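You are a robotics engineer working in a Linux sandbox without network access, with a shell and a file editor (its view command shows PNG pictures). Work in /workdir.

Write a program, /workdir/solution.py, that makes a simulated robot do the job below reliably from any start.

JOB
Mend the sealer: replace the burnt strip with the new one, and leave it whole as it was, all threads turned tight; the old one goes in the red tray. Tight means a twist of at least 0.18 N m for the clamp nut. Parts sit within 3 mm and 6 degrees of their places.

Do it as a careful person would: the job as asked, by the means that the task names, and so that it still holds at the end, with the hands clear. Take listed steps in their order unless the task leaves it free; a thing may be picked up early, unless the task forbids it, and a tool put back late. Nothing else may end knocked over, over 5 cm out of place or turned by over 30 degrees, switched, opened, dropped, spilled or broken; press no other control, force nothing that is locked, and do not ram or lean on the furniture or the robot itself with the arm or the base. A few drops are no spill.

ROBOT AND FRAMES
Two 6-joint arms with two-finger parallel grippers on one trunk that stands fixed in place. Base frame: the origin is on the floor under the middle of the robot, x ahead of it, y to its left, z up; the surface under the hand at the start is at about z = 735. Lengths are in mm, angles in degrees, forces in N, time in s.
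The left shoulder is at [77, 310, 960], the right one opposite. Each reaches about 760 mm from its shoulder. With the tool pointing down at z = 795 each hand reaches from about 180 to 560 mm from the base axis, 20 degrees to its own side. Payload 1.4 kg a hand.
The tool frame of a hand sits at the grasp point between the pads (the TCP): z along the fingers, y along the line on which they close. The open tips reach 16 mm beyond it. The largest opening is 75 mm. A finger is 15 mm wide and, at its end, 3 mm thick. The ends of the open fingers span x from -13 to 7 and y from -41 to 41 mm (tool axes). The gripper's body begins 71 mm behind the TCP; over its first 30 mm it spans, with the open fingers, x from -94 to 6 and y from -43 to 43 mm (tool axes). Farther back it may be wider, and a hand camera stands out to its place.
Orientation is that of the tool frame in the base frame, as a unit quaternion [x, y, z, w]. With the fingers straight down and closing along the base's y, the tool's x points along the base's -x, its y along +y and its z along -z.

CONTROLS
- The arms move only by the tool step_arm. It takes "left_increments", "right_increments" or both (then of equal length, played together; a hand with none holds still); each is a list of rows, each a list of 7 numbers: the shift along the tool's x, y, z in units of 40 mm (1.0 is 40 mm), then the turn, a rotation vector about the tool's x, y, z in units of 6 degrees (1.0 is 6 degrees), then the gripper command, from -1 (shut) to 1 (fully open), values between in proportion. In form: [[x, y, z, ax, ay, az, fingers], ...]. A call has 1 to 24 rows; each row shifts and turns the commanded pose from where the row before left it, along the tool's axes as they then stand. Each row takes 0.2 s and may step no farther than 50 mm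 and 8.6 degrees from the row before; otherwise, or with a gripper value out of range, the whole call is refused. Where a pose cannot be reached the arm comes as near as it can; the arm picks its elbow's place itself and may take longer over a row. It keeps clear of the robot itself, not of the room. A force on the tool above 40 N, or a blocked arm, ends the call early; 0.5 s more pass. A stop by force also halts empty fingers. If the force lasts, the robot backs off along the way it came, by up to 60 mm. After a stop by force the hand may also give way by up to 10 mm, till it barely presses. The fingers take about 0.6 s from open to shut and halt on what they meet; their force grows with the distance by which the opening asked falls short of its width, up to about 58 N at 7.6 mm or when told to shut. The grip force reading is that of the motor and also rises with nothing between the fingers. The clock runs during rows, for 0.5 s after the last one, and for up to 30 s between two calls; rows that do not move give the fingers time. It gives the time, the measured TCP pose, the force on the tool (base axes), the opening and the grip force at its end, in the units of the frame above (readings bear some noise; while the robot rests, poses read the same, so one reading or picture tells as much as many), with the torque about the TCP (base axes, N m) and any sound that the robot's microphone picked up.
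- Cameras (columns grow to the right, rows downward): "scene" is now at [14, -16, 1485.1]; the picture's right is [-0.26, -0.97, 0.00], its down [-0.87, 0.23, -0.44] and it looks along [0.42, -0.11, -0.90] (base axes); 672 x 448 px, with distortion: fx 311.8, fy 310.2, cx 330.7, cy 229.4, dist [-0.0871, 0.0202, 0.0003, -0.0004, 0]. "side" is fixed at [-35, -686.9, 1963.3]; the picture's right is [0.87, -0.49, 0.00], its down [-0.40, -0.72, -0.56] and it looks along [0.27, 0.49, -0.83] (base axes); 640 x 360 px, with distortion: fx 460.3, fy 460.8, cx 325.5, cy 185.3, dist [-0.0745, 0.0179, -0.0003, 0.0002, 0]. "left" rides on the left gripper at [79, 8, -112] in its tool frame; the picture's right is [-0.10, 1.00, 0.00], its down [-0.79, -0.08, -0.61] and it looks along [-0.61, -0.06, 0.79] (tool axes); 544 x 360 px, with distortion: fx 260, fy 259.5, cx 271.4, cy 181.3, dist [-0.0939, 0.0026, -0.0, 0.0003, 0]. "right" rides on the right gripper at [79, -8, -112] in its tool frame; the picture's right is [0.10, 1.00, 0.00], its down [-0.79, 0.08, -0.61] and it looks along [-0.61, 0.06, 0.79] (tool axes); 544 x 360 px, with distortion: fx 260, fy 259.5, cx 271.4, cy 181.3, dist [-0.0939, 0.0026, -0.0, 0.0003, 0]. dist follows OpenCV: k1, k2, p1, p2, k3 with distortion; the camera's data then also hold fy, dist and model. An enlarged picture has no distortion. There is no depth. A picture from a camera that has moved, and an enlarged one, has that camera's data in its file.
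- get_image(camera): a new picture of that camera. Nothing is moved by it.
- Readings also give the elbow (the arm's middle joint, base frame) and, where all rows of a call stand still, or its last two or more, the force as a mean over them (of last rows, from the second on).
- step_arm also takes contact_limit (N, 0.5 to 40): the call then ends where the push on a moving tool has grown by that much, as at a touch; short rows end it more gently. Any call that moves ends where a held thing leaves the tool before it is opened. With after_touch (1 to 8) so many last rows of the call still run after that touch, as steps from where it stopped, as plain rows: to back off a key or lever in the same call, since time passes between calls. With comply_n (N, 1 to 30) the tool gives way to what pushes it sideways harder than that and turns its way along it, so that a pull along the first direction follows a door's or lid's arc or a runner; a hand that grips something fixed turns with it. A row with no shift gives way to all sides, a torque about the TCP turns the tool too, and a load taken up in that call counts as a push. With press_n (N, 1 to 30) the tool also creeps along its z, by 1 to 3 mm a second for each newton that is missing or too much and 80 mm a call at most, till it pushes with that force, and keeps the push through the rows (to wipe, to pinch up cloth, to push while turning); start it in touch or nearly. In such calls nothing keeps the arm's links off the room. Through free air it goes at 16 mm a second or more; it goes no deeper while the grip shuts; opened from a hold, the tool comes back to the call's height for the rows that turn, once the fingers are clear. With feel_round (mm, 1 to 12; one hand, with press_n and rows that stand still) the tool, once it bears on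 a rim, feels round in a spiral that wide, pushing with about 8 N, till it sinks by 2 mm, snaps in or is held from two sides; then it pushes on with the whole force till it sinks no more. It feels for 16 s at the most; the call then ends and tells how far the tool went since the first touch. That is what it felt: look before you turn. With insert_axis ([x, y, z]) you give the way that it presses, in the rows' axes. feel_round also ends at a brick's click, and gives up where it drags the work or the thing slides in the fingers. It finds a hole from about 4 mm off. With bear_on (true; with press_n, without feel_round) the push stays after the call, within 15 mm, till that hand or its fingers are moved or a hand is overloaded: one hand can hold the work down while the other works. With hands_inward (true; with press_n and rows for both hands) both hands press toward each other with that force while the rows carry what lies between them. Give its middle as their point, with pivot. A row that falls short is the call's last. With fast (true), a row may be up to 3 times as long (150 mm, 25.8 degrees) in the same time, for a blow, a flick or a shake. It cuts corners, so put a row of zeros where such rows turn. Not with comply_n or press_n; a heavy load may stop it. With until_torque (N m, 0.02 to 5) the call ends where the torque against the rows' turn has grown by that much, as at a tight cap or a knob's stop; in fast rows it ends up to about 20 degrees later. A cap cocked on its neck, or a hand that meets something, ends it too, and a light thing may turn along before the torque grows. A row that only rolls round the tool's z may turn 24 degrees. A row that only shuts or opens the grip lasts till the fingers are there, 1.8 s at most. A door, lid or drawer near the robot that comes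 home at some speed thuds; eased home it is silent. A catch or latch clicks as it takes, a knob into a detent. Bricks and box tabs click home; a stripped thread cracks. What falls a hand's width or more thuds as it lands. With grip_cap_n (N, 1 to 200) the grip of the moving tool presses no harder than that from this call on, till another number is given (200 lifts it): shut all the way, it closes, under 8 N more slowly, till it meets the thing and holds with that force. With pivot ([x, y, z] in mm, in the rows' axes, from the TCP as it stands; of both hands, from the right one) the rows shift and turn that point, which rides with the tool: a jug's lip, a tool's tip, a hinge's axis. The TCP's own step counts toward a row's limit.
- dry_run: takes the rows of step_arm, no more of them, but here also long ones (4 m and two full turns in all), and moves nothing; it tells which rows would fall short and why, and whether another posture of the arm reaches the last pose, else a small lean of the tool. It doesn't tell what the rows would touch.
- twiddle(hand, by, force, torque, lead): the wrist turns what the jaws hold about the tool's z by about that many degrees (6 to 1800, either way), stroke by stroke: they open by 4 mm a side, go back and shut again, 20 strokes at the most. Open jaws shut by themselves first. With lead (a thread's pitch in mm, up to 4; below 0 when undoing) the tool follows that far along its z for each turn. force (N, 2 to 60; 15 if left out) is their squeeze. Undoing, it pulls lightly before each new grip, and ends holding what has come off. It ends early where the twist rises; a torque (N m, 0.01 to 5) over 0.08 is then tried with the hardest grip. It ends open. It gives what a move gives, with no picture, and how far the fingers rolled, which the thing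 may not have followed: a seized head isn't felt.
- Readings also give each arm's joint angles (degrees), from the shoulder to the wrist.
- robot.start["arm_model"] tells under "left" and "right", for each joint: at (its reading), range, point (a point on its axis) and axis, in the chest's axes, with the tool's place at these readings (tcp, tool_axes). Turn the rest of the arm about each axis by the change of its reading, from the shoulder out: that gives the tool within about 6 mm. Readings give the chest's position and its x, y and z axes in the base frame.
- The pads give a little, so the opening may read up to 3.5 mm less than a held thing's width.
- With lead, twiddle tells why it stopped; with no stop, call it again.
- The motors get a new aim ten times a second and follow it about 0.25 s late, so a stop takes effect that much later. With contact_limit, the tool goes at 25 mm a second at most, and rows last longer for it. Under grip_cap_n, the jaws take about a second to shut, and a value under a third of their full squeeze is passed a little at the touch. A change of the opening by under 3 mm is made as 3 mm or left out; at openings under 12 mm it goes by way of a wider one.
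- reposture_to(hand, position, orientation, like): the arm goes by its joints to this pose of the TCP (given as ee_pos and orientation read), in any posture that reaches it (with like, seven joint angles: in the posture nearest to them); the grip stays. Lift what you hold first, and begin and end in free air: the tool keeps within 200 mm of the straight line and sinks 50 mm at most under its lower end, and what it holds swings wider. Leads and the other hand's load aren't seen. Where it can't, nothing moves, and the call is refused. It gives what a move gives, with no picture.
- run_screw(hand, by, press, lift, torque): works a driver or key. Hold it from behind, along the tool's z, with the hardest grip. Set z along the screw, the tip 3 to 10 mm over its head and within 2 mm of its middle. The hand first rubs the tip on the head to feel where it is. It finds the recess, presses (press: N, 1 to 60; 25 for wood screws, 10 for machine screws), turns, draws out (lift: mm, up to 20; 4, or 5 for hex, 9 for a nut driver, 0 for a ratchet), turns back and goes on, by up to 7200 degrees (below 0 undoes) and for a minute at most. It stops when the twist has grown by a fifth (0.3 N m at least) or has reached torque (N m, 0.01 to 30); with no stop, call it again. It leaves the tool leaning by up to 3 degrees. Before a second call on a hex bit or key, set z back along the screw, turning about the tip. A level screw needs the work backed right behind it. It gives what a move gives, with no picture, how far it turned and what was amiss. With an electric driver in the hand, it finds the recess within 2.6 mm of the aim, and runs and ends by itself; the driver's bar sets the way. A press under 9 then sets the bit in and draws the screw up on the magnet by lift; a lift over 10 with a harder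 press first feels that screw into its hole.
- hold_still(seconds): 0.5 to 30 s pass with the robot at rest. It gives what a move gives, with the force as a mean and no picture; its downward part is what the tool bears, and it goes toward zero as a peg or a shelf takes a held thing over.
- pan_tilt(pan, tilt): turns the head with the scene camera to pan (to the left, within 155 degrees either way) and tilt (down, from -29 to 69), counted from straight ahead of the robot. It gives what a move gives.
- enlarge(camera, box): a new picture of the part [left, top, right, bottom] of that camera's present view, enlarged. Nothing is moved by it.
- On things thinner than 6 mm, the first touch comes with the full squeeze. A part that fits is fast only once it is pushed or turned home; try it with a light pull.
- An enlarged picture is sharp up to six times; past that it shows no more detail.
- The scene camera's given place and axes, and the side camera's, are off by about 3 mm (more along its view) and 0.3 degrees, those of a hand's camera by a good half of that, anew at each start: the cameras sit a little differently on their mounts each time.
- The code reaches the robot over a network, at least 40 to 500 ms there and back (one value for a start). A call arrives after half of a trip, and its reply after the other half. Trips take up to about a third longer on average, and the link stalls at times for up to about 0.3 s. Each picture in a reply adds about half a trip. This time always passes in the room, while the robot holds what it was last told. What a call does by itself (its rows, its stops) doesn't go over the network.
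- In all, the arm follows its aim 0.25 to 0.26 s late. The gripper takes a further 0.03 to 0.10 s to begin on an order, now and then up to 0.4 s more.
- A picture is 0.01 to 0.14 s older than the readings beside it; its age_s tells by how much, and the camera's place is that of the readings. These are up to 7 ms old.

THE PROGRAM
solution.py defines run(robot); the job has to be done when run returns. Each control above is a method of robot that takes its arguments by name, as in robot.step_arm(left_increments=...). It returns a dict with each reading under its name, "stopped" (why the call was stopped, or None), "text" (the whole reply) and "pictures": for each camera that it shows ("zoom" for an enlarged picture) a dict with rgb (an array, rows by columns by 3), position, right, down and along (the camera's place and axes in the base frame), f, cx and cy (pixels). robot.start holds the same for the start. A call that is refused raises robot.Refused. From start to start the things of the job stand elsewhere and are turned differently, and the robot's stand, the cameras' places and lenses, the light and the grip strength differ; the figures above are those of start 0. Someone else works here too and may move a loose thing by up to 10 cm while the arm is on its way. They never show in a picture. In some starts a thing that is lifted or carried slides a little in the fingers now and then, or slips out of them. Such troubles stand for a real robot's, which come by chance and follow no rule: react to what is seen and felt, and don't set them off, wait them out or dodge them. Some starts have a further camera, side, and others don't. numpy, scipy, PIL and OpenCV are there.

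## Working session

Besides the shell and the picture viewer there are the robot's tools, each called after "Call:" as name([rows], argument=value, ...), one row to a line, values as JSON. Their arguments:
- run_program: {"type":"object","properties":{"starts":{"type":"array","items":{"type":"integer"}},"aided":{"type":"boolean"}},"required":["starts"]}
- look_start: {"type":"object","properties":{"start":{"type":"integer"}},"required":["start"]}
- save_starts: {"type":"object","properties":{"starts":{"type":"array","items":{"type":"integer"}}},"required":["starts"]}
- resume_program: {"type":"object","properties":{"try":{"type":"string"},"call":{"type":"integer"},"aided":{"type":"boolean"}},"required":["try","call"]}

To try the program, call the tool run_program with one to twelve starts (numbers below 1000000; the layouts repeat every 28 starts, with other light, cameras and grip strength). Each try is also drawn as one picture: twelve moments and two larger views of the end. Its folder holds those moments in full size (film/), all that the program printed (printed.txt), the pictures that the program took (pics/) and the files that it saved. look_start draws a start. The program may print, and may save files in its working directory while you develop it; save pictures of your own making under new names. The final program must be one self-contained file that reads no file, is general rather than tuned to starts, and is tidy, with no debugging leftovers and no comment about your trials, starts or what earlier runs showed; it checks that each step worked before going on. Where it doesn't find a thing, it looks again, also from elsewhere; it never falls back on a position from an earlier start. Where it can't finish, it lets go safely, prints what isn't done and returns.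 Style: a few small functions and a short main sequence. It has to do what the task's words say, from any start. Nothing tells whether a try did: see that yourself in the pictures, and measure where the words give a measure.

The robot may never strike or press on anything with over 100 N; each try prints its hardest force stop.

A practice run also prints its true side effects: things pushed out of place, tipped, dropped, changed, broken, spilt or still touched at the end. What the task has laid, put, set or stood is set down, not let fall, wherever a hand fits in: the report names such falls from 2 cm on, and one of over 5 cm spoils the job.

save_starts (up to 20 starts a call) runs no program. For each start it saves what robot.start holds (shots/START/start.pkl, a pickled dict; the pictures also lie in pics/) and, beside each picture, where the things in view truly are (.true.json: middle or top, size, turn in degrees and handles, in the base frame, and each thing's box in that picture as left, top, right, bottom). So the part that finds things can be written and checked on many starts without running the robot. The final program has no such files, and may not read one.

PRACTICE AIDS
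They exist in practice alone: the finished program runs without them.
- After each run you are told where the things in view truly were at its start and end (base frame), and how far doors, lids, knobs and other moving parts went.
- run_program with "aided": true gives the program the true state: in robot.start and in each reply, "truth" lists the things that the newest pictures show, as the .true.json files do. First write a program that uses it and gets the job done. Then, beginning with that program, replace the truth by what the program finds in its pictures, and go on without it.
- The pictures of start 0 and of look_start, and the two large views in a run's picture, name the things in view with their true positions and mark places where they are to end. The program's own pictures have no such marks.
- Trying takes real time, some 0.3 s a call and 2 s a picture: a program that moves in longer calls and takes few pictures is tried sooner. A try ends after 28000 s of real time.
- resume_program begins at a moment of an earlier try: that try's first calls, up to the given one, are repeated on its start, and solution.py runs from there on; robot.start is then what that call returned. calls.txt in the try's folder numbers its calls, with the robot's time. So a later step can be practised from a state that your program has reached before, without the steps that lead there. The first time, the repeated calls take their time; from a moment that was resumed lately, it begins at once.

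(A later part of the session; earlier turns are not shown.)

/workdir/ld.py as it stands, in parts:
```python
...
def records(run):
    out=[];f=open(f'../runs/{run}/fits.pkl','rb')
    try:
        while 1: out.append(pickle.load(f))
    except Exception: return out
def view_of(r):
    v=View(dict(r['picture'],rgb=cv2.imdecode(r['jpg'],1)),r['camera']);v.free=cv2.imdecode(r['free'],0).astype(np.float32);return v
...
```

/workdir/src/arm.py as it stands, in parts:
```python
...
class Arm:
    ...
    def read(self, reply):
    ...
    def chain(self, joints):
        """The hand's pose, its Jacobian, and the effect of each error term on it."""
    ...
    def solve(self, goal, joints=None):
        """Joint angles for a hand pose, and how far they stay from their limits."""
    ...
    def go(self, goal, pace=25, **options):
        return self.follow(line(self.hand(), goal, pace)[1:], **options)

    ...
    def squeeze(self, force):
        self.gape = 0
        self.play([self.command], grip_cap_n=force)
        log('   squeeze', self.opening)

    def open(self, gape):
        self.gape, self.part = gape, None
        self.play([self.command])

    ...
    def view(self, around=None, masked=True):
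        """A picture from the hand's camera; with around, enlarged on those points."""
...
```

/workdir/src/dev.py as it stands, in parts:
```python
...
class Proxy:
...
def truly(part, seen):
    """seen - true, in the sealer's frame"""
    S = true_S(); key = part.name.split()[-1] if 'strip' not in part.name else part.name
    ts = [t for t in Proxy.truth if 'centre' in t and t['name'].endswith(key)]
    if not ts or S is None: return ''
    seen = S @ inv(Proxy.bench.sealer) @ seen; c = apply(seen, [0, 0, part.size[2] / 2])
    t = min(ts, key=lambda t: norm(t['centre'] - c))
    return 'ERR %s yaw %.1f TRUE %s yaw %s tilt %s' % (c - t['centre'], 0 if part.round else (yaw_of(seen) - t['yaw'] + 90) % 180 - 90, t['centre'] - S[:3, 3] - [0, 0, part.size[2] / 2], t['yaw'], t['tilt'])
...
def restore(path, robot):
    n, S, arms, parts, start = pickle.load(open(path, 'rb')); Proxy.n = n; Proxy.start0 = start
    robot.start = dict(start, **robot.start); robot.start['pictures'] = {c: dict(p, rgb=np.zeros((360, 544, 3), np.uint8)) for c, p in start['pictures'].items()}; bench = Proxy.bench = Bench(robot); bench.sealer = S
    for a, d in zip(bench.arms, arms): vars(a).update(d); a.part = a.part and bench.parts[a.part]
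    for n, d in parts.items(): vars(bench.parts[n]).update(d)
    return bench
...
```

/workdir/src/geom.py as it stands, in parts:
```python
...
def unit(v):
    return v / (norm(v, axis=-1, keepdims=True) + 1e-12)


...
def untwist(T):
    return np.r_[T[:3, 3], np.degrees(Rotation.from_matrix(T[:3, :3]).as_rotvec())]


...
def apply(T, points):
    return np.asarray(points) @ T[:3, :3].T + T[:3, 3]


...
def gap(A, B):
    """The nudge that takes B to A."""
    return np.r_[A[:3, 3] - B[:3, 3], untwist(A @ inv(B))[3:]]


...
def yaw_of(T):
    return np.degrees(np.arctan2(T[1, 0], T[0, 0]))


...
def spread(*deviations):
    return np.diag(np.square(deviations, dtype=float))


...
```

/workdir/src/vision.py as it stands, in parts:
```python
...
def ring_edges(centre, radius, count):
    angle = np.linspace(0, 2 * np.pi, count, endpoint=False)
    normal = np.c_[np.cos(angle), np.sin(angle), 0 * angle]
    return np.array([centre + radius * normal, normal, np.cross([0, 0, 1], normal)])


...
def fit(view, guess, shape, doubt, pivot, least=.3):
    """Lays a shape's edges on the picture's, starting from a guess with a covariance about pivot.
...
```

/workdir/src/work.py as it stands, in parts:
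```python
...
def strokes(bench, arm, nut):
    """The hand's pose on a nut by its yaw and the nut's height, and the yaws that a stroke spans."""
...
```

```bash
cd /workdir && cat src/arm.py src/bench.py; cat build.py ed.py ld.py v.py
```

```text
# ---------------------------------------------------------------- arms

# The hand frame sits between the fingertips, with z up while the tool leans 20 degrees toward
# its camera; that lean keeps the gripper off the sealer's lid.
HAND = twist([0, 0, 16, 0, 20, 0]) @ pose(axes=np.diag([-1., 1, -1]))
CAMERA = {'left': inv(HAND) @ twist([79.01, 7.76, -111.57, -28.45, -31.39, 91.78]),
          'right': inv(HAND) @ twist([78.84, -7.73, -112.47, -30.57, -27.74, 81.08])}
JOINTS = [0, 1, 3, 4, 5, 6]
FRICTION = np.array([.3, .55, .4, .2, .15, .2])  # degrees by which a moving joint trails
SLACK = .145                                     # degrees of play, each way, in the first joint


def block(first, last, count):
    """Points in the hand frame on a tapered block between two rectangles (xs, ys, z) of the tool's."""
    ends = [[(x, y, z) for x in np.linspace(*xs, 5) for y in ys] for xs, ys, z in (first, last)]
    return apply(inv(HAND), np.linspace(*ends, count).reshape(-1, 3))


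FINGER = block(((-6, 6.5), (0, 3.5), 16), ((-95, 7), (0, 24), -56), 12)
PALM = block(((-95, 7), (-50, 0, 50), -60), ((-95, 7), (-50, 0, 50), -110), 3)
BRACKET = block(((7, 105), (-30, 30), -85), ((7, 105), (-30, 30), -130), 2)


def fingers(opening):
    return [(FINGER + [0, opening / 2, 0]) * [1, side, 1] for side in (-1, 1)]


def gripper(opening):
    return np.vstack([*fingers(opening), PALM, BRACKET])


class Arm:
    """An arm, with a running estimate of how its true pose differs from its readings."""

    def __init__(self, robot, side):
        self.robot, self.side = robot, side
        self.sign = 1 if side == 'left' else -1
        self.home = at(250, self.sign * 470, 980)
        model = robot.start['arm_model'][side]
        self.zero, self.points, self.axes, self.range = (
            np.array(model[key], float)[JOINTS] for key in ('at', 'point', 'axis', 'range'))
        self.range[2, 0] = 20
        self.chest = pose(robot.start['chest position'], np.transpose(robot.start['chest axes']))
        self.end = pose(model['tcp'], np.transpose(model['tool_axes'])) @ HAND
        self.forget()
        self.motor, self.slack = 0, 0
        self.read(robot.start)
        self.slack = 0
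        self.command, self.gape = self.reading, self.opening
        self.wide = View(robot.start['pictures'][side])
        self.part, self.hold = None, None  # what the fingers hold, and its pose in the hand frame

    def forget(self):
        # Joint offsets, sag under gravity, a fixed shift, and play that changes with each move.
        self.error, self.oriented = np.zeros(19), False
        self.doubt = spread(*[2] * 5, 3, .5, .5, 1, 1, *[6] * 3, *[1] * 3, *[.2] * 3)

    def read(self, reply):
        mine = lambda key: np.array(reply[f'{self.side}_{key}'], float)
        stated = pose(mine('ee_pos'), Rotation.from_quat(mine('orientation')).as_matrix()) @ HAND
        self.joints, self.opening = mine('joint angles')[JOINTS], float(mine('opening'))
        self.force, self.moment = mine('force'), mine('moment')
        T, J, _ = self.chain(self.joints)
        self.swing(self.joints[0] + np.linalg.solve(J, gap(stated, T))[0] - self.motor)
        self.reading = nudge(stated, J[:, 0] * self.slack)

    def swing(self, angle):
        self.motor, self.slack = self.motor + angle, np.clip(self.slack - angle, -SLACK, SLACK)

    def chain(self, joints):
        """The hand's pose, its Jacobian, and the effect of each error term on it."""
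        T, points, axes = self.chest, [], []
        for point, axis, angle in zip(self.points, self.axes, joints - self.zero):
            points.append(apply(T, point))
            axes.append(T[:3, :3] @ axis)
            T = T @ twist(np.r_[point, axis * angle]) @ pose(-point)
        T, points, axes = T @ self.end, np.array(points), np.array(axes)
        J = np.c_[np.radians(np.cross(axes, T[:3, 3] - points)), axes].T
        lever = (np.cross(apply(T, [-12, 0, 150]) - points, [0, 0, -.01]) * axes).sum(1)
        return T, J, np.c_[J, (J * lever)[:, 1:5], np.eye(6)[:, :3], np.eye(6)]

    def hand(self):
        return nudge(self.reading, self.chain(self.joints)[2] @ self.error)

    def hand_doubt(self):
        A = self.chain(self.joints)[2]
        return A @ self.doubt @ A.T

    def solve(self, goal, joints=None):
        """Joint angles for a hand pose, and how far they stay from their limits."""
        if joints is None:
            bearing = np.degrees(np.arctan2(goal[1, 3] - self.sign * 300, goal[0, 3] - 60))
            joints = np.r_[-self.sign * bearing, 30, 90, 55, 90, self.sign * (yaw_of(goal) - bearing)]
        for _ in range(12):
            T, J, A = self.chain(joints)
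            miss = gap(goal, nudge(T, A @ self.error))
            joints = joints + np.clip(np.linalg.solve(J.T @ J + 1e-3 * np.eye(6), J.T @ miss), -15, 15)
            if abs(miss).max() < .3:
                return joints, min((joints - self.range[:, 0]).min(), (self.range[:, 1] - joints).min())
        return joints, -90

    def play(self, commands, fast=False, **options):
        """Sends commanded hand poses as rows. Returns why the arm stopped, if it did."""
        rows, before = [], self.reading
        shift, turn = (90, 16) if fast else (28, 8.4)
        for command in commands:
            start, step = self.command, gap(command, self.command)
            parts = int(max(norm(step[:3]) / shift, norm(step[3:]) / turn)) + 1
            for k in range(1, parts + 1):
                last, self.command = self.command, nudge(start, step * k / parts)
                row = untwist(HAND @ inv(last) @ self.command @ inv(HAND)) / [40, 40, 40, 6, 6, 6]
                rows.append([*row.tolist(), min(1, self.gape / 37.5 - 1)])
        if fast:
            options['fast'] = True
        for i in range(0, len(rows), 24):
            reply = self.robot.step_arm(**{self.side + '_increments': rows[i:i + 24]}, **options)
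            stopped = reply['stopped'] or ('out of reach' in reply['text'] and 'out of reach')
            if stopped:
                log('STOP', stopped, [line for line in reply['text'].split('\n') if not line.startswith(('left_', 'right_', 'chest', 'head'))])
                break
        self.read(reply)
        if stopped:
            self.command = self.reading
        moved = min(1, norm(gap(self.reading, before)) / 15)
        self.doubt[13:, 13:] += moved * spread(.5, .5, .4, .1, .1, .1)
        return stopped

    def follow(self, goals, free=True, **options):
        """Moves through true hand poses, leading each joint by its friction."""
        joints, commands = self.solve(self.hand(), self.joints)[0], []
        for k, goal in enumerate(goals, 1):
            last, joints = joints, self.solve(goal, joints)[0]
            _, J, A = self.chain(joints)
            if k < len(goals) and free:
                self.swing(joints[0] - last[0])
            lead = J @ (FRICTION * np.clip((joints - last) / .15, -1, 1))
            commands.append(nudge(goal, lead - A @ self.error))
        before = self.reading
        stopped = self.play(commands, **options)
        if free and not stopped:
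            # The robot doesn't tell its commanded pose; in free air the readings show where it is.
            lag = np.linalg.solve(J, gap(self.command, self.reading))
            moving = (abs(np.linalg.solve(J, gap(self.reading, before))) > .2) & (abs(joints - last) > .1)
            due = np.where(moving, FRICTION * np.sign(joints - last), np.clip(lag, -FRICTION, FRICTION))
            if norm((J @ (due - lag))[:3]) < 7 or len(goals) > 4:
                self.command = nudge(self.command, J @ (due - lag) * .5)
        return stopped

    def go(self, goal, pace=25, **options):
        return self.follow(line(self.hand(), goal, pace)[1:], **options)

    def miss(self, goal):
        """How far the fingertips, or the holes of the part in them, are from where a goal puts them."""
        points = self.part.holes(self.hold) if self.part else np.zeros((1, 3))
        return norm((apply(goal, points) - apply(self.hand(), points)) * [1, 1, .4], axis=1).max()

    def settle(self, goal, tolerance=1., tries=6):
        for k in range(tries):
            if self.miss(goal) < tolerance:
                break
            self.go(goal, pace=8)
        log('   settle', k, gap(goal, self.hand()))

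    def squeeze(self, force):
        self.gape = 0
        self.play([self.command], grip_cap_n=force)
        log('   squeeze', self.opening)

    def open(self, gape):
        self.gape, self.part = gape, None
        self.play([self.command])

    def relax(self):
        self.play([self.reading])

    def view(self, around=None, masked=True):
        """A picture from the hand's camera; with around, enlarged on those points."""
        hand = self.hand()
        camera = hand @ CAMERA[self.side]
        if around is None:
            picture = self.robot.get_image(camera=self.side)['pictures'][self.side]
        else:
            pixels = self.wide.project(apply(self.wide.camera @ inv(camera), around))
            picture = enlarged(self.robot, self.side, pixels, self.wide, 2.2)
        view = View(picture, camera)
        log_view(self, picture, view, around)
        near = fingers(self.opening) + ([apply(self.hold, self.part.points)] if self.part else [])
        for points in [PALM] + near * masked:
            view.mask(apply(hand, points))
        return view

    def calibrate(self, sealer):
        """Looks at the sealer to learn where the hand truly is. Tells whether it was seen."""
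        self.wide, hand, A = self.view(), self.hand(), self.chain(self.joints)[2]
        for leeway in 2.5, 12:
            seen, blur = fit(self.wide, sealer, sealer_shape, self.hand_doubt() * leeway, hand[:3, 3], .1)
            if seen is not None:
                miss = gap(sealer @ inv(seen) @ hand, hand)
                log('   look', miss, 'tip', gap(sealer @ inv(seen) @ hand, sealer)[:3], 'sd', np.diag(blur)[:3] ** .5)
                gain = self.doubt @ A.T @ inv(self.hand_doubt() + blur)
                self.error, self.doubt = self.error + gain @ miss, self.doubt - gain @ A @ self.doubt
                self.wide.camera, self.oriented = self.hand() @ CAMERA[self.side], True
                return True
        return False

    def watch(self):
        """Makes sure that the fingers still have their part, and measures how it sits in them."""
        part = self.part
        if self.opening < part.size[1] - 4:
            self.part = None
            raise Mishap(f'the {part.name} slipped out of the fingers')
        view = self.view(apply(self.hand() @ self.hold, part.points), masked=False)
        view.camera = CAMERA[self.side]
        for leeway in 1, 12:
            seen, _ = fit(view, self.hold, part.shape, spread(1.5, 1, 1.5, 1, 1.5, 1) * leeway, np.zeros(3))
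            if seen is not None:
                self.hold = seen
                log('   hold', untwist(seen @ part.grip), truly(part, self.hand() @ seen))
                return
        raise Mishap(f'the {part.name} does not sit well in the fingers')


# ---------------------------------------------------------------- the bench

HOVER = 45                                # how far above a part the hand comes and goes
SEALER_GUESS = at(450, 0, 735 - TABLE)    # only the middle of the region that is searched


class Bench:
    """What stands where, and how the arms can get at it."""

    def __init__(self, robot):
        self.robot, self.parts, self.sealer = robot, make_parts(), None
        self.arms = [Arm(robot, 'left'), Arm(robot, 'right')]

    def overview(self, aside):
        """A picture from the head camera, whose pose is corrected by where it shows the sealer."""
        known = self.sealer is not None
        x, y = (self.sealer if known else SEALER_GUESS)[:2, 3]
        self.robot.pan_tilt(pan=float(np.degrees(np.arctan2(y, x))) + aside, tilt=58)
        view = View(self.robot.get_image(camera='scene')['pictures']['scene'])
        log_view(None, view.picture, view, None)
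        guess = self.sealer
        if not known:
            body, _ = search(view, BLUE, (300, 100, -MAT), SEALER_GUESS, MAT, (300, 500), lambda points: 1)
            guess = body @ at(yaw=-90) @ at(-20, 0, -MAT)
        seen, _ = fit(view, guess, sealer_shape, spread(10, 10, 4, .5, .5, 3), guess[:3, 3], .1)
        if seen is None:
            return None
        if not known:
            self.sealer = upright(seen)
            for part in self.parts.values():
                if part.seat is not None and part.name != 'new strip':
                    part.pose, part.seated = self.sealer @ part.seat, True
        view.camera = self.sealer @ inv(seen) @ view.camera
        return view

    def survey(self, part):
        """Takes the hands aside and looks over the whole bench for a part."""
        for arm in self.arms:
            self.rest(arm)
        for aside in 0, -20, 20:
            wide = self.overview(aside)
            if wide is not None:
                corners = apply(self.sealer, [(x, y, MAT) for x in (-260, 130) for y in (-480, 480)])
                view = View(enlarged(self.robot, 'scene', wide.project(corners), wide, 6), wide.camera)
                for guess in self.sightings(part, view, self.sealer, (280, 500)):
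                    part.pose, part.seated = guess, False
                    log('   surveyed', part.name, gap(guess, self.sealer), truly(part, guess))
                    return
        raise Failed(f'the {part.name} is nowhere to be seen')

    def locate(self, arm, part):
        """Fits a part's outline where it was last seen, or else where its colour shows nearby."""
        arm.calibrate(self.sealer)
        near = pose(np.r_[part.pose[:2, 3], self.sealer[2, 3]], self.sealer[:3, :3])
        for guess in itertools.chain([part.pose], self.sightings(part, arm.wide, near, (130, 130))):
            doubt = spread(3, 3, 2, 1, 1, 1.5) if guess is part.pose else spread(5, 5, 5, 1.5, 1.5, 3)
            seen, blur = fit(arm.view(apply(guess, part.points)), guess, part.shape, doubt, guess[:3, 3])
            if seen is not None and np.diag(blur)[:2].max() < 4:
                part.pose, part.seated = seen, part.seat is not None and self.on_seat(part, seen)
                log('   found', part.name, gap(seen, self.sealer), part.seated, truly(part, seen))
                return True
        return False

    def inspect(self, arm, part):
        """Finds a part with the hand's camera, or else with the head's."""
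        if not self.locate(arm, part):
            self.survey(part)
            raise Mishap(f'the {part.name} was not where it had been')

    def sightings(self, part, view, frame, span):
        """Where a part's colour shows on the mat and on the sealer, the likelier place first."""
        found = [search(view, part.colour, part.patch, frame, level, span,
                        lambda points: self.vacant(points, part, level)) for level in (MAT, 0)]
        log('   search', part.name, [(gap(guess, self.sealer)[[0, 1, 5]], round(float(score), 2)) for guess, score in found])
        for guess, score in sorted(found, key=lambda pair: -pair[1]):
            if score > .2:
                yaw = 90 if part.pose is None else yaw_of(part.pose)
                yield at(*guess[:3, 3], yaw + (0 if part.round else (yaw_of(guess) - yaw + 90) % 180 - 90))

    def vacant(self, points, part, level):
        """Whether a part could lie at each of some points: on the sealer, or else beside it."""
        local = apply(inv(self.sealer), points)
        free = (outside(local[..., :2], BODY[0][:2], BODY[1][:2]) < 0) == (level == 0)
        for other in self.parts.values():
            if other is not part and other.colour == part.colour and other.pose is not None:
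                free &= outside(apply(inv(other.pose), points)[..., :2], other.low[:2], other.high[:2]) > 6
        return free & (local[..., 0] < MAT_HIGH[0])

    def on_seat(self, part, place):
        """Whether a part's holes are over its pins or studs, and all the way down."""
        holes = part.holes(inv(self.sealer @ part.seat) @ place)
        aside = np.hypot(abs(holes[:, 0]) - part.hole, holes[:, 1]).max()
        return aside < 4.5 and holes[:, 2].max() < (10 if part.threaded else 4.5)

    def room(self, points, ignored=None):
        """How far the nearest of some points stays from everything but one part."""
        local = apply(inv(self.sealer), points)
        return min([outside(local, *box).min() for box in OBSTACLES] +
                   [part.distance(points).min() for part in self.parts.values()
                    if part is not ignored and part.pose is not None])

    def ease(self, arm, part, place):
        """How comfortably an arm can grip a part at a place; not at all below 0."""
        hand = part.hand(place)
        room = self.room(apply(raised(hand, 6), gripper(part.gape)), part)
        if room < 4:
            return -90
        ease = min(15, 5 * (room - 4), *(arm.solve(raised(hand, z))[1] - 5 for z in (0, HOVER)))
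        return ease * (1 - abs(yaw_of(hand)) / 1000 + arm.sign * hand[1, 3] / 2000)

    def route(self, part, start, goal):
        """The ease, arm, start and goal of the best way to move a part, never end for end."""
        routes = []
        for arm in self.arms:
            picks, puts = ([(self.ease(arm, part, place), place) for place in part.turned(end)]
                           for end in (start, goal))
            reach = sum(ease > 0 for ease, _ in picks + puts) / len(picks)
            routes += [((min(a, b) + .1 * max(a, b)) * reach if min(a, b) > 0 else -1, arm, pick, put)
                       for (a, pick), (b, put) in itertools.product(picks, puts)
                       if part.round or abs(yaw_of(pick) - yaw_of(put)) < 110]
        return max(routes, key=lambda route: route[0], default=(-1,))

    def free_places(self, part):
        """Places on the mat with room for a part, the handiest first."""
        best = (0, 200 * np.sign(part.seat[1, 3]), 0) if part.round else (-100, 0, 90)
        yaws = [0] if part.round else range(50, 131, 10)
        grid = itertools.product(range(-180, 81, 20), range(-380, 381, 20), yaws)
        for x, y, yaw in sorted(grid, key=lambda spot: norm(np.subtract(spot, best) * [1, 1, 5])):
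            points = apply(at(x, y, MAT, yaw), part.points)
            if (outside(points[:, :2], MAT_LOW, MAT_HIGH).max() < 0 and
                    self.room(apply(self.sealer, points), part) > 28):
                yield self.sealer @ at(x, y, MAT, yaw)

    def plan(self, part, goal):
        """A route to the goal; to a free place if there is no goal, or if no one grip gets there."""
        if goal is not None:
            route = self.route(part, part.pose, goal)
            if route[0] > 0:
                return *route[1:], True
        for place in self.free_places(part):
            route = self.route(part, part.pose, place)
            if route[0] > 3 and (goal is None or self.route(part, place, goal)[0] > 3):
                return *route[1:], goal is None
        raise Failed(f'the {part.name} is out of reach')

    def travel(self, arm, goal):
        """Moves a hand to a pose along the lowest path that keeps it and its part clear."""
        start, points = arm.hand(), gripper(max(arm.gape, arm.opening))
        if arm.part:
            points = np.vstack([points, apply(arm.hold, arm.part.points)])
        for floor in min(start[2, 3], goal[2, 3]) + np.arange(0, 200, 12):
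            way = [raised(T, max(0, floor - T[2, 3])) for T in line(start, goal)]
            if self.sealer is None or min(self.room(apply(T, points), arm.part) for T in way[1:]) > 15:
                break
        rise, fall = (line(a, b)[1:] * int(norm(gap(a, b)) > 1) for a, b in ((start, way[0]), (way[-1], goal)))
        if arm.follow(rise + way[0 if rise else 1:] + fall):
            raise Mishap(f'the {arm.side} arm was stopped on its way')

    def rest(self, arm):
        if norm(gap(arm.hand(), arm.home)) > 25:
            self.travel(arm, arm.home)

    def orient(self, arm):
        if not arm.calibrate(self.sealer):
            arm.forget()
            raise Mishap(f'the {arm.side} hand did not see the sealer')

    def engage(self, arm):
        """Takes the other arm out of the way, and lets this one get its bearings."""
        self.rest(self.arms[arm is self.arms[0]])
        if not arm.oriented:
            self.travel(arm, self.sealer @ at(-40, arm.sign * 100, 120, -arm.sign * 20))
            self.orient(arm)

import sys
src=''.join(open(f'/workdir/src/{f}.py').read() for f in('geom','dev','vision','things','arm','bench','work'))
main=sys.stdin.read()
open('/workdir/solution.py','w').write(src+'\n'+main);compile(src+'\n'+main,'s','exec');print('built',(src+main).count('\n'))
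def sub(path, old, new, n=1):
    path='/workdir/src/'+path+'.py';s=open(path).read(); assert s.count(old)==n,(path,old,s.count(old)); open(path,'w').write(s.replace(old,new))
def between(path, a, b, new):
    path='/workdir/src/'+path+'.py';s=open(path).read();i=s.index(a);j=s.index(b,i+1) if b else len(s);open(path,'w').write(s[:i]+new+s[j:])
import os,sys,time
os.environ['OMP_NUM_THREADS']='1'
os.chdir('/workdir/tmp')
for _f in('geom','dev','vision','things','arm','bench','work'):
    if os.path.exists(f'../src/{_f}.py'): exec(compile(open(f'../src/{_f}.py').read(),f'../src/{_f}.py','exec'))
REC=None;DRAW=True
def log(*a): print(*a)
def sheet(ims,cols=3,w=600,out='a.png'):
    h=max(int(i.shape[0]*w/i.shape[1]) for i in ims);ims=[cv2.resize(i,(w,h),interpolation=cv2.INTER_AREA) for i in ims];ims+=[ims[0]*0]*(-len(ims)%cols)
    cv2.imwrite(out,np.vstack([np.hstack(ims[i:i+cols]) for i in range(0,len(ims),cols)]))
def records(run):
    out=[];f=open(f'../runs/{run}/fits.pkl','rb')
    try:
        while 1: out.append(pickle.load(f))
    except Exception: return out
def view_of(r):
    v=View(dict(r['picture'],rgb=cv2.imdecode(r['jpg'],1)),r['camera']);v.free=cv2.imdecode(r['free'],0).astype(np.float32);return v
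def show(r):
    im=drawn(cv2.imdecode(r['jpg'],1),cv2.imdecode(r['free'],0),*r['dots']);cv2.putText(im,'%d %s %d/%d %.2f'%(r['n'],r['shape'][:-6],*r['score']),(8,36),0,1.2,(0,255,255) if r['good'] else (255,0,255),2);return im
exec(open('/workdir/ld.py').read())
R=records(sys.argv[1]);want=[int(a) for a in sys.argv[3:]]
sheet([show(r) for r in R if r['n'] in want],int(sys.argv[2]),1800//int(sys.argv[2]) if int(sys.argv[2])>2 else 800)
```

```bash
cd /workdir && export OMP_NUM_THREADS=1 && python3 v.py 018_start0 3 577 623 670 724 727 735 745 852 958
```

```text
(no output)
```

View /workdir/tmp/a.png

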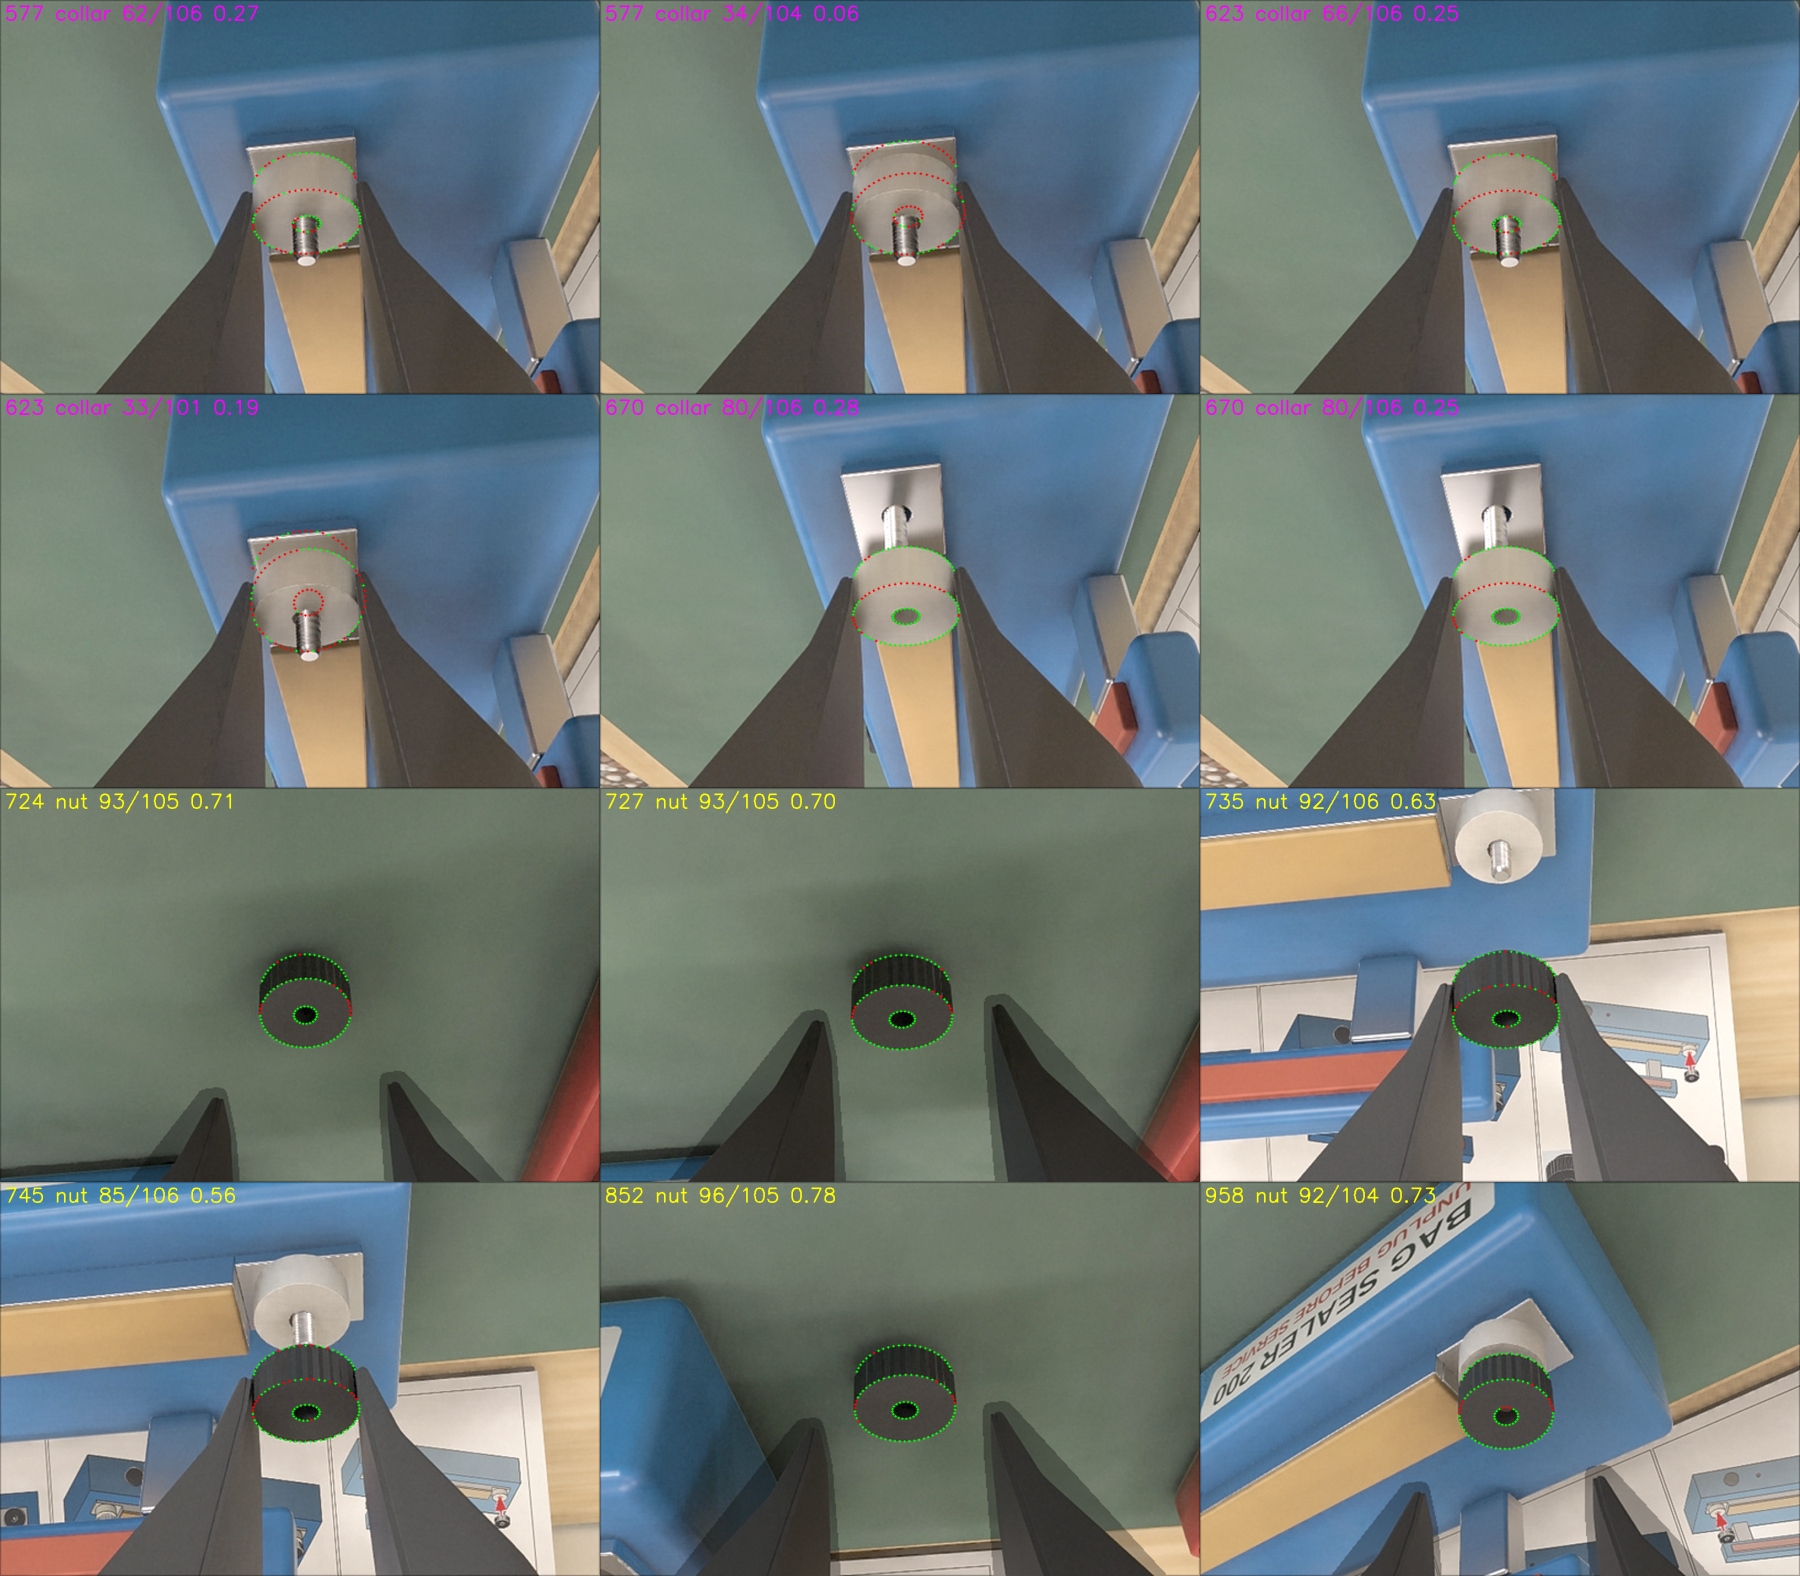

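```bash
cd /workdir && export OMP_NUM_THREADS=1 && ls runs; cat > t14.py <<'EOF'
exec(open('/workdir/ld.py').read())
DRAW=False
def log(*a): pass
def tru(r,key,h):
    S=r['trueS'];cam=S@inv(r['S'])@(r['hand']@r['camera'] if r['held'] else r['camera'])
    P=S@inv(r['S'])@(r['hand']@r['result'] if r['held'] else r['result'])
    ts=[t for t in r['truth'] if 'centre' in t and t['name'].endswith(key)]
    c=apply(P,[0,0,h/2]);t=min(ts,key=lambda t:norm(t['centre']-c))
    return cam,t
R=records('018_start0')
print([ (t['name'],t.get('size'),t.get('centre')) for t in R[-1]['truth']])
for key,h,sets in (('nut',15,[(12.8,5,15,3.25),(13,5,15,3.25),(13.1,5,15,3.25),(13.1,4.5,15,3.25),(13.1,5.5,15,3.25),(13.1,4,15,3.25),(13.1,5,15,3.0),(13.1,5,15,3.5)]),('collar',11,[(12.87,0,11,3.25),(13,0,11,3.25),(13,0,11,3.4),(13,.4,11,3.4)])):
  rs=[r for r in R if r['shape']==key+'_shape' and r['good']]
  vs=[view_of(r) for r in rs]
  for rad,bot,top,hole in sets:
    def shape(eye):
        foot = ring_edges([0, 0, bot], rad, 60)
        facing = (unit(eye - foot[0]) * foot[1]).sum(1) > .1
        return [('any', edges) for edges in (ring_edges([0, 0, top], rad, 60), foot[:, facing], ring_edges([0, 0, top], hole, 20))]
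    E={True:[],False:[]}
    for r,v in zip(rs,vs):
        cam,t=tru(r,key,h)
        seen,_=fit(v,r['result'],shape,spread(6,6,6,1,1,1),r['result'][:3,3],0)
        if seen is None: continue
        p=inv(r['camera'])@seen
        e=apply(p,[0,0,h/2])-apply(inv(cam),t['centre']);ray=unit(p[:3,3])
        side=unit(np.cross([0,1,0],ray));up=np.cross(ray,side)
        E[r['held']].append([e@side,e@up,e@ray,*untwist(inv(r['trueS'])@cam@p)[3:5]])
    for k in E: print(key,rad,bot,top,hole,'held' if k else 'free',len(E[k]),np.mean(E[k],0),np.std(E[k],0))
EOF
python3 t14.py
```

```text
003_start0
004_start0
005_start0
005_start12
005_start21
005_start7
006_start0
007_start0
008_start0
009_start0
010_start0
011_start0
012_start0
012_start7
013_start3
014_start0
015_start0
016_start0
016_start1
016_start10
016_start12
016_start2
016_start21
016_start27
016_start4
016_start6
016_start7
016_start8
016_start9
017_start0
018_start0
[('new strip', [192.0, 14.0, 10.0], [446.0, -49.0, 809.0]), ('strip cover', [272.0, 25.0, 14.0], [446.0, -49.0, 811.0]), ('clamp collar', [26.0, 26.0, 11.0], [445.0, 70.0, 813.0]), ('clamp collar', [26.0, 26.0, 11.0], [445.0, -170.0, 813.0]), ('clamp nut', [27.0, 27.0, 15.0], [445.0, 70.0, 826.0]), ('clamp nut', [27.0, 27.0, 15.0], [427.0, -349.0, 753.0]), ('burnt strip', [192.0, 14.0, 10.0], [416.0, 279.0, 755.0]), ('red tray', [78.0, 232.0], None), ('bag sealer', [300.0, 110.0, 128.0], [462.0, -50.0, 810.0]), ('green work board', [840.0, 330.0, 19.0], [395.0, -50.0, 744.0]), ('scrap tray', [85.0, 240.0, 26.0], [415.0, 280.0, 759.0]), ('sealer leaflet', [420.0, 193.0, 265.0], [673.0, -29.0, 868.0])]
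nut 12.8 5 15 3.25 held 37 [ 0.22  0.18 -2.45 -0.1  -0.22] [0.42 0.45 0.53 0.31 0.45]
nut 12.8 5 15 3.25 free 5 [-0.08  0.42 -5.3  -0.03  0.13] [0.47 0.4  0.93 0.08 0.1 ]
nut 13 5 15 3.25 held 37 [ 0.22  0.3  -0.83 -0.08 -0.08] [0.42 0.45 0.51 0.3  0.46]
nut 13 5 15 3.25 free 5 [-0.08  0.52 -3.34 -0.01  0.27] [0.47 0.4  0.97 0.06 0.09]
nut 13.1 5 15 3.25 held 37 [ 0.22  0.35 -0.03 -0.08 -0.01] [0.42 0.45 0.51 0.29 0.46]
nut 13.1 5 15 3.25 free 5 [-0.07  0.57 -2.36  0.01  0.34] [0.47 0.41 0.99 0.05 0.08]
nut 13.1 4.5 15 3.25 held 37 [ 0.23  0.54  1.65 -0.14 -0.46] [0.42 0.45 0.53 0.33 0.46]
nut 13.1 4.5 15 3.25 free 5 [-0.08  0.74 -0.89 -0.06 -0.11] [0.48 0.42 0.86 0.1  0.08]
nut 13.1 5.5 15 3.25 held 37 [ 0.2   0.14 -2.02 -0.09  0.47] [0.42 0.45 0.51 0.3  0.47]
nut 13.1 5.5 15 3.25 free 5 [-0.08  0.39 -4.01  0.07  0.8 ] [0.48 0.39 0.84 0.13 0.13]
nut 13.1 4 15 3.25 held 37 [ 0.25  0.71  3.14 -0.11 -0.84] [0.42 0.44 0.58 0.32 0.48]
nut 13.1 4 15 3.25 free 5 [-0.07  0.88  0.5  -0.09 -0.57] [0.48 0.42 0.62 0.22 0.15]
nut 13.1 5 15 3.0 held 37 [ 0.23  0.34  0.11 -0.19 -0.25] [0.42 0.45 0.55 0.32 0.48]
nut 13.1 5 15 3.0 free 5 [-0.07  0.57 -2.52 -0.05  0.28] [0.47 0.41 0.96 0.08 0.09]
nut 13.1 5 15 3.5 held 37 [ 0.23  0.35  0.24 -0.1  -0.02] [0.42 0.45 0.52 0.31 0.48]
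nut 13.1 5 15 3.5 free 5 [-0.07  0.57 -2.18 -0.01  0.4 ] [0.47 0.41 0.99 0.07 0.12]
collar 12.87 0 11 3.25 held 33 [ 0.19  0.1   0.29 -0.05 -0.02] [0.31 0.41 0.6  0.25 0.49]
collar 12.87 0 11 3.25 free 14 [-0.17  0.76 -0.83 -0.13 -0.52] [0.44 0.32 0.55 0.32 0.27]
collar 13 0 11 3.25 held 33 [ 0.19  0.15  1.38 -0.02  0.  ] [0.31 0.41 0.63 0.25 0.5 ]
collar 13 0 11 3.25 free 14 [-0.16  0.8   0.52 -0.13 -0.39] [0.44 0.32 0.55 0.27 0.28]
collar 13 0 11 3.4 held 33 [0.19 0.15 1.32 0.03 0.04] [0.31 0.41 0.59 0.24 0.47]
collar 13 0 11 3.4 free 14 [-0.17  0.8   0.52 -0.11 -0.36] [0.44 0.32 0.55 0.26 0.28]
collar 13 0.4 11 3.4 held 33 [ 0.18  0.02 -0.13  0.18  0.14] [0.32 0.41 0.67 0.38 0.56]
collar 13 0.4 11 3.4 free 14 [-0.17  0.69 -0.66 -0.1   0.12] [0.44 0.31 0.52 0.12 0.31]
```

```bash
cd /workdir && python3 build.py <<'EOF'
def run(robot):
    robot=Proxy(robot);bench=restore('/workdir/runs/018_start0/ck_945.pkl',robot)
    arm=bench.arms[0];nut=bench.parts['left nut']
    hand,last,first=strokes(bench,arm,nut)
    D=[]
    def note(tag):
        r=robot.hold_still(seconds=.5);arm.read(r);arm.view()
        T,J,_=arm.chain(arm.joints);lag=np.linalg.solve(J,gap(arm.command,arm.reading));tau=J.T@np.r_[arm.force/1000,np.radians(arm.moment)]*180/np.pi
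        D.append((tag,lag,tau,arm.force,arm.moment))
        log(tag,'yaw %.1f'%yaw_of(arm.hand()),'F',arm.force,'M',arm.moment,'lag',lag,'tau',tau,r['left_gripper_force'],arm.opening,truly(nut,bench.sealer@nut.seat)[-22:])
    arm.squeeze(200);note('start')
    for yaw in list(range(int(first)-20,int(first)-90,-20))+list(range(int(first)-90,int(last),-5)):
        arm.go(hand(yaw,-1),free=False);note('t%d'%yaw)
    for yaw in range(int(last)+5,int(last)+50,4):
        arm.go(hand(yaw,-1),free=False);note('u%d'%yaw)
    pickle.dump(D,open('D.pkl','wb'))
EOF
```

```text
built 1119
```

Call:
resume_program(try="018_start0", call=945, aided=true)

```text
start 0: the program ran to its end; ended at 1338 s after 99 calls; force stops 0; side effects: sealer nut0 is still touched; picture: runs/019_start0/film.png
truly, at the start (base frame, mm): new strip middle [310.0, -320.0, 759.0], turned -90.0 degrees; strip cover middle [445.0, -50.0, 811.0], turned -90.0 degrees; clamp collar middle [445.0, 70.0, 813.0], turned -90.0 degrees; clamp collar middle [445.0, -170.0, 813.0], turned -90.0 degrees; clamp nut middle [445.0, 70.0, 826.0], turned -90.0 degrees; clamp nut middle [445.0, -170.0, 826.0], turned -90.0 degrees; red tray top [415.0, 280.0, 750.0], turned -90.0 degrees; scrap tray middle [415.0, 280.0, 759.0], turned -90.0 degrees
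truly, at the end (base frame, mm): strip cover middle [446.0, -49.0, 811.0], turned -90.0 degrees; clamp collar middle [445.0, 70.0, 813.0], turned -100.0 degrees; clamp collar middle [445.0, -170.0, 813.0], turned -7.0 degrees; clamp nut middle [445.0, 70.0, 826.0], turned -107.0 degrees; clamp nut middle [427.0, -349.0, 753.0], turned -14.0 degrees; burnt strip middle [416.0, 279.0, 755.0], turned 0.0 degrees; red tray top [415.0, 280.0, 750.0], turned -90.0 degrees; bag sealer middle [462.0, -50.0, 810.0], turned -90.0 degrees; green work board middle [395.0, -50.0, 744.0], turned -90.0 degrees; scrap tray middle [415.0, 280.0, 759.0], turned -90.0 degrees; sealer leaflet middle [673.0, -29.0, 868.0], turned -90.0 degrees
```

```bash
cd /workdir && cat runs/019_start0/log.txt | cut -c1-230; cat runs/019_start0/printed.txt | head
```

```text
[945 1265]    strokes left -105 65
[946 1267]    squeeze 25.2
[948 1268] start yaw 57.8 F [-1.2  1.  -0.5] M [-0.1   0.05  0.01] lag [ 0.13  0.57 -0.37  0.22  0.06  0.24] tau [-0.13  0.41  0.6   0.39 -0.09 -0.06] 57.9 25.0 15.5] yaw -17.0 tilt 0
[951 1270] t45 yaw 45.5 F [ 3.4 -2.2  0.9] M [0.04 0.11 0.1 ] lag [-0.24 -0.65  0.94 -0.63 -0.3  -0.6 ] tau [-0.   -0.83 -1.43 -0.94 -0.02  0.23] 57.5 25.2 15.5] yaw -29.0 tilt 0
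[954 1273] t25 yaw 25.4 F [ 1.5 -2.2  0.2] M [0.06 0.03 0.06] lag [-0.47 -0.38  0.34  0.28 -0.58 -0.44] tau [ 0.46 -0.37 -0.82 -0.58 -0.16  0.15] 57.7 25.2 15.5] yaw -49.0 tilt 0
[957 1275] t5 yaw 5.5 F [ 0.5 -0.9  0. ] M [ 0.09 -0.02  0.05] lag [-0.53 -0.53  0.52  0.27 -0.64 -0.58] tau [ 0.19 -0.09 -0.28 -0.2   0.    0.06] 58.3 25.0 15.5] yaw -69.0 tilt 0
[960 1278] t-15 yaw -14.3 F [ 2.2 -2.8  0.4] M [0.11 0.04 0.09] lag [-0.63 -0.62  0.62  0.33 -0.68 -0.91] tau [ 0.51 -0.54 -1.18 -0.78 -0.14  0.15] 57.8 25.0 14.5] yaw -89.0 tilt 0
[963 1280] t-25 yaw -24.3 F [ 2.8 -2.5  0.8] M [0.13 0.03 0.13] lag [-0.68 -0.56  0.7   0.53 -0.54 -0.94] tau [ 0.21 -0.76 -1.42 -0.89 -0.01  0.14] 58.1 25.0 14.5] yaw -99.0 tilt 0
[966 1282] t-30 yaw -29.2 F [ 1.2 -3.2 -1. ] M [ 0.14 -0.07  0.12] lag [-0.65 -0.53  0.46  1.03 -0.39 -1.13] tau [ 0.85  0.07 -0.64 -0.63 -0.2   0.16] 57.8 25.0 4.5] yaw -104.0 tilt 0
[969 1284] t-35 yaw -33.9 F [-1.6 -0.3 -0.2] M [ 0.11 -0.1   0.19] lag [-0.67  0.14  0.02  1.07 -0.45 -1.43] tau [0.29 0.23 0.46 0.29 0.01 0.18] 57.6 25.0 4.5] yaw -108.0 tilt 0
[972 1286] t-40 yaw -38.6 F [-4.8  0.1 -0.4] M [ 0.17 -0.18  0.25] lag [-0.75  0.1   0.07  0.68 -0.7  -1.73] tau [ 0.8   0.69  1.52  1.03 -0.12  0.29] 58.1 25.0 4.5] yaw -113.0 tilt 0
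[975 1288] t-45 yaw -43.5 F [-2.3 -2.1  0.4] M [ 0.24 -0.26  0.34] lag [-0.76 -0.32  0.57  0.88 -0.61 -1.86] tau [ 1.   -0.15  0.13  0.13 -0.12  0.34] 58.1 25.0 4.5] yaw -118.0 tilt 0
[978 1291] t-50 yaw -48.3 F [-3.9 -0.3  0. ] M [0.12 0.01 0.34] lag [-0.78  0.23  0.08  0.72 -0.6  -2.18] tau [ 0.67  0.52  1.21  0.91 -0.21  0.44] 58.5 25.0 4.5] yaw -122.0 tilt 0
[981 1293] t-55 yaw -52.7 F [-3.3  0.2  0.4] M [ 0.05 -0.13  0.37] lag [-0.78  0.11 -0.04  1.03 -0.66 -2.8 ] tau [ 0.31  0.15  0.84  0.66 -0.06  0.41] 58.5 25.2 4.5] yaw -127.0 tilt 0
[984 1295] t-60 yaw -57.5 F [-4.6  0.3  0.3] M [ 0.05 -0.09  0.5 ] lag [-0.75  0.58 -0.45  1.4  -0.5  -3.08] tau [ 0.44  0.4   1.32  1.01 -0.15  0.6 ] 57.5 25.2 4.5] yaw -131.0 tilt 0
[987 1297] t-65 yaw -62.1 F [-3.4 -0.6  1. ] M [0.09 0.   0.53] lag [-0.72  0.59 -0.47  1.43 -0.54 -3.45] tau [ 0.48 -0.01  0.71  0.71 -0.2   0.63] 57.8 25.2 4.5] yaw -135.0 tilt 0
[990 1299] t-70 yaw -67.0 F [-4.6 -0.9  0.1] M [ 0.16 -0.31  0.62] lag [-0.71  0.37 -0.06  1.02 -0.41 -3.53] tau [ 0.78  0.26  1.03  0.74 -0.13  0.67] 57.7 25.2 4.5] yaw -140.0 tilt 0
[993 1302] t-75 yaw -71.6 F [-3.8 -0.7  0.6] M [0.11 0.05 0.64] lag [-0.67  0.67 -0.62  1.71 -0.25 -3.96] tau [ 0.5   0.26  0.98  0.86 -0.25  0.78] 58.4 25.2 4.5] yaw -143.0 tilt 0
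[996 1304] t-80 yaw -76.8 F [-4.6 -1.5  0.2] M [ 0.19 -0.04  0.59] lag [-0.69  0.27  0.16  0.78 -0.22 -3.8 ] tau [ 1.05  0.43  1.15  0.92 -0.36  0.75] 58.0 25.4 4.5] yaw -145.0 tilt 0
[999 1306] t-85 yaw -81.9 F [-4.7 -0.5  1.2] M [ 0.1  -0.06  0.56] lag [-0.72  0.24  0.24  0.57 -0.37 -3.72] tau [ 0.71  0.02  1.02  0.99 -0.32  0.72] 58.1 25.6 4.5] yaw -146.0 tilt 0
[1002 1308] t-90 yaw -87.5 F [-4.8  0.5  0.5] M [ 0.03 -0.22  0.44] lag [-0.56  0.58 -0.36  0.98  0.05 -2.92] tau [ 0.46  0.22  1.2   0.98 -0.16  0.55] 57.6 25.6 4.5] yaw -146.0 tilt 0
[1005 1311] t-95 yaw -92.9 F [-3.2 -0.4  0.6] M [ 0.05 -0.03  0.33] lag [-0.66  0.67 -0.51  1.13  0.02 -2.66] tau [ 0.56  0.11  0.73  0.68 -0.26  0.44] 57.5 25.6 4.5] yaw -146.0 tilt 0
[1008 1313] t-100 yaw -98.7 F [-4.5 -0.4 -0.2] M [ 0.05 -0.32  0.33] lag [-0.68  0.53 -0.23  0.76  0.38 -1.8 ] tau [ 0.86  0.35  1.05  0.73 -0.23  0.39] 58.0 25.2 4.5] yaw -146.0 tilt 0
[1011 1315] u-100 yaw -98.9 F [ 2.9 -2.2  2.9] M [ 0.08 -0.2   0.24] lag [-0.67  0.06  0.32  0.99  0.62 -1.67] tau [-0.06 -1.87 -2.05 -1.09 -0.    0.03] 57.9 25.2 4.5] yaw -146.0 tilt 0
[1014 1317] u-96 yaw -97.9 F [ 3.2 -2.   0.4] M [-0.03 -0.05 -0.32] lag [-0.6  -0.66  0.78 -0.38  1.16  1.97] tau [ 0.36 -0.74 -1.41 -1.04 -0.09 -0.47] 57.7 25.2 4.5] yaw -146.0 tilt 0
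[1017 1319] u-92 yaw -94.6 F [ 4.3 -1.4  0. ] M [-0.08  0.38 -0.59] lag [-0.52 -0.51  0.47 -0.15  1.12  2.75] tau [ 0.15 -0.31 -1.2  -0.86 -0.17 -0.61] 58.1 25.2 4.5] yaw -144.0 tilt 0
[1020 1321] u-88 yaw -90.7 F [ 4.1 -1.2  0.5] M [-0.13  0.31 -0.55] lag [-0.43 -0.75  0.91 -0.58  1.16  2.95] tau [ 0.07 -0.58 -1.32 -0.88 -0.18 -0.59] 58.0 25.2 4.5] yaw -140.0 tilt 0
[1023 1323] u-84 yaw -86.3 F [ 4.9 -1.   0.8] M [-0.09  0.35 -0.47] lag [-0.24 -0.55  0.54 -0.08  1.07  2.5 ] tau [-0.27 -0.74 -1.57 -0.99 -0.06 -0.53] 57.9 25.2 4.5] yaw -136.0 tilt 0
[1026 1326] u-80 yaw -82.6 F [ 4.6 -2.1  1.2] M [ 0.    0.   -0.43] lag [-0.12 -0.69  0.77 -0.33  1.37  2.91] tau [ 0.19 -1.21 -2.03 -1.33 -0.03 -0.59] 57.4 25.2 4.5] yaw -133.0 tilt 0
[1029 1328] u-76 yaw -78.1 F [ 4.1 -2.4  0.8] M [-0.04  0.   -0.37] lag [ 0.01 -0.5   0.36  0.29  1.14  2.21] tau [ 0.36 -1.02 -1.86 -1.26 -0.14 -0.5 ] 57.3 25.2 4.5] yaw -128.0 tilt 0
[1032 1330] u-72 yaw -74.1 F [ 4.5 -2.   0.2] M [-0.04  0.12 -0.39] lag [-0.06 -0.51  0.4   0.25  1.24  2.32] tau [ 0.13 -0.68 -1.66 -1.19 -0.1  -0.49] 58.4 25.2 4.5] yaw -124.0 tilt 0
[1035 1332] u-68 yaw -70.1 F [ 3.9 -1.5  0.2] M [ 0.   -0.15 -0.32] lag [ 0.09 -0.71  0.75 -0.08  1.13  2.22] tau [ 0.   -0.79 -1.62 -1.21  0.1  -0.49] 58.2 25.2 4.5] yaw -120.0 tilt 0
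[1038 1334] u-64 yaw -65.4 F [ 3.8 -2.1  0.9] M [ 0.03  0.03 -0.26] lag [-0.13 -0.73  0.79  0.06  0.81  1.62] tau [ 0.21 -0.95 -1.7  -1.11 -0.06 -0.35] 58.1 25.2 4.5] yaw -116.0 tilt 0
[1041 1336] u-60 yaw -61.6 F [ 1.8 -0.5  0.2] M [-0.09  0.16 -0.22] lag [-0.12 -0.72  0.75  0.13  0.8   1.68] tau [ 0.   -0.24 -0.59 -0.38 -0.13 -0.2 ] 57.9 25.2 4.5] yaw -112.0 tilt 0
[1044 1338] u-56 yaw -56.8 F [ 3.4 -2.3 -0.2] M [ 0.13 -0.04 -0.16] lag [-0.17 -0.67  0.67  0.3   0.6   1.02] tau [ 0.27 -0.45 -1.34 -1.02  0.03 -0.25] 58.1 25.2 4.5] yaw -107.0 tilt 0
```

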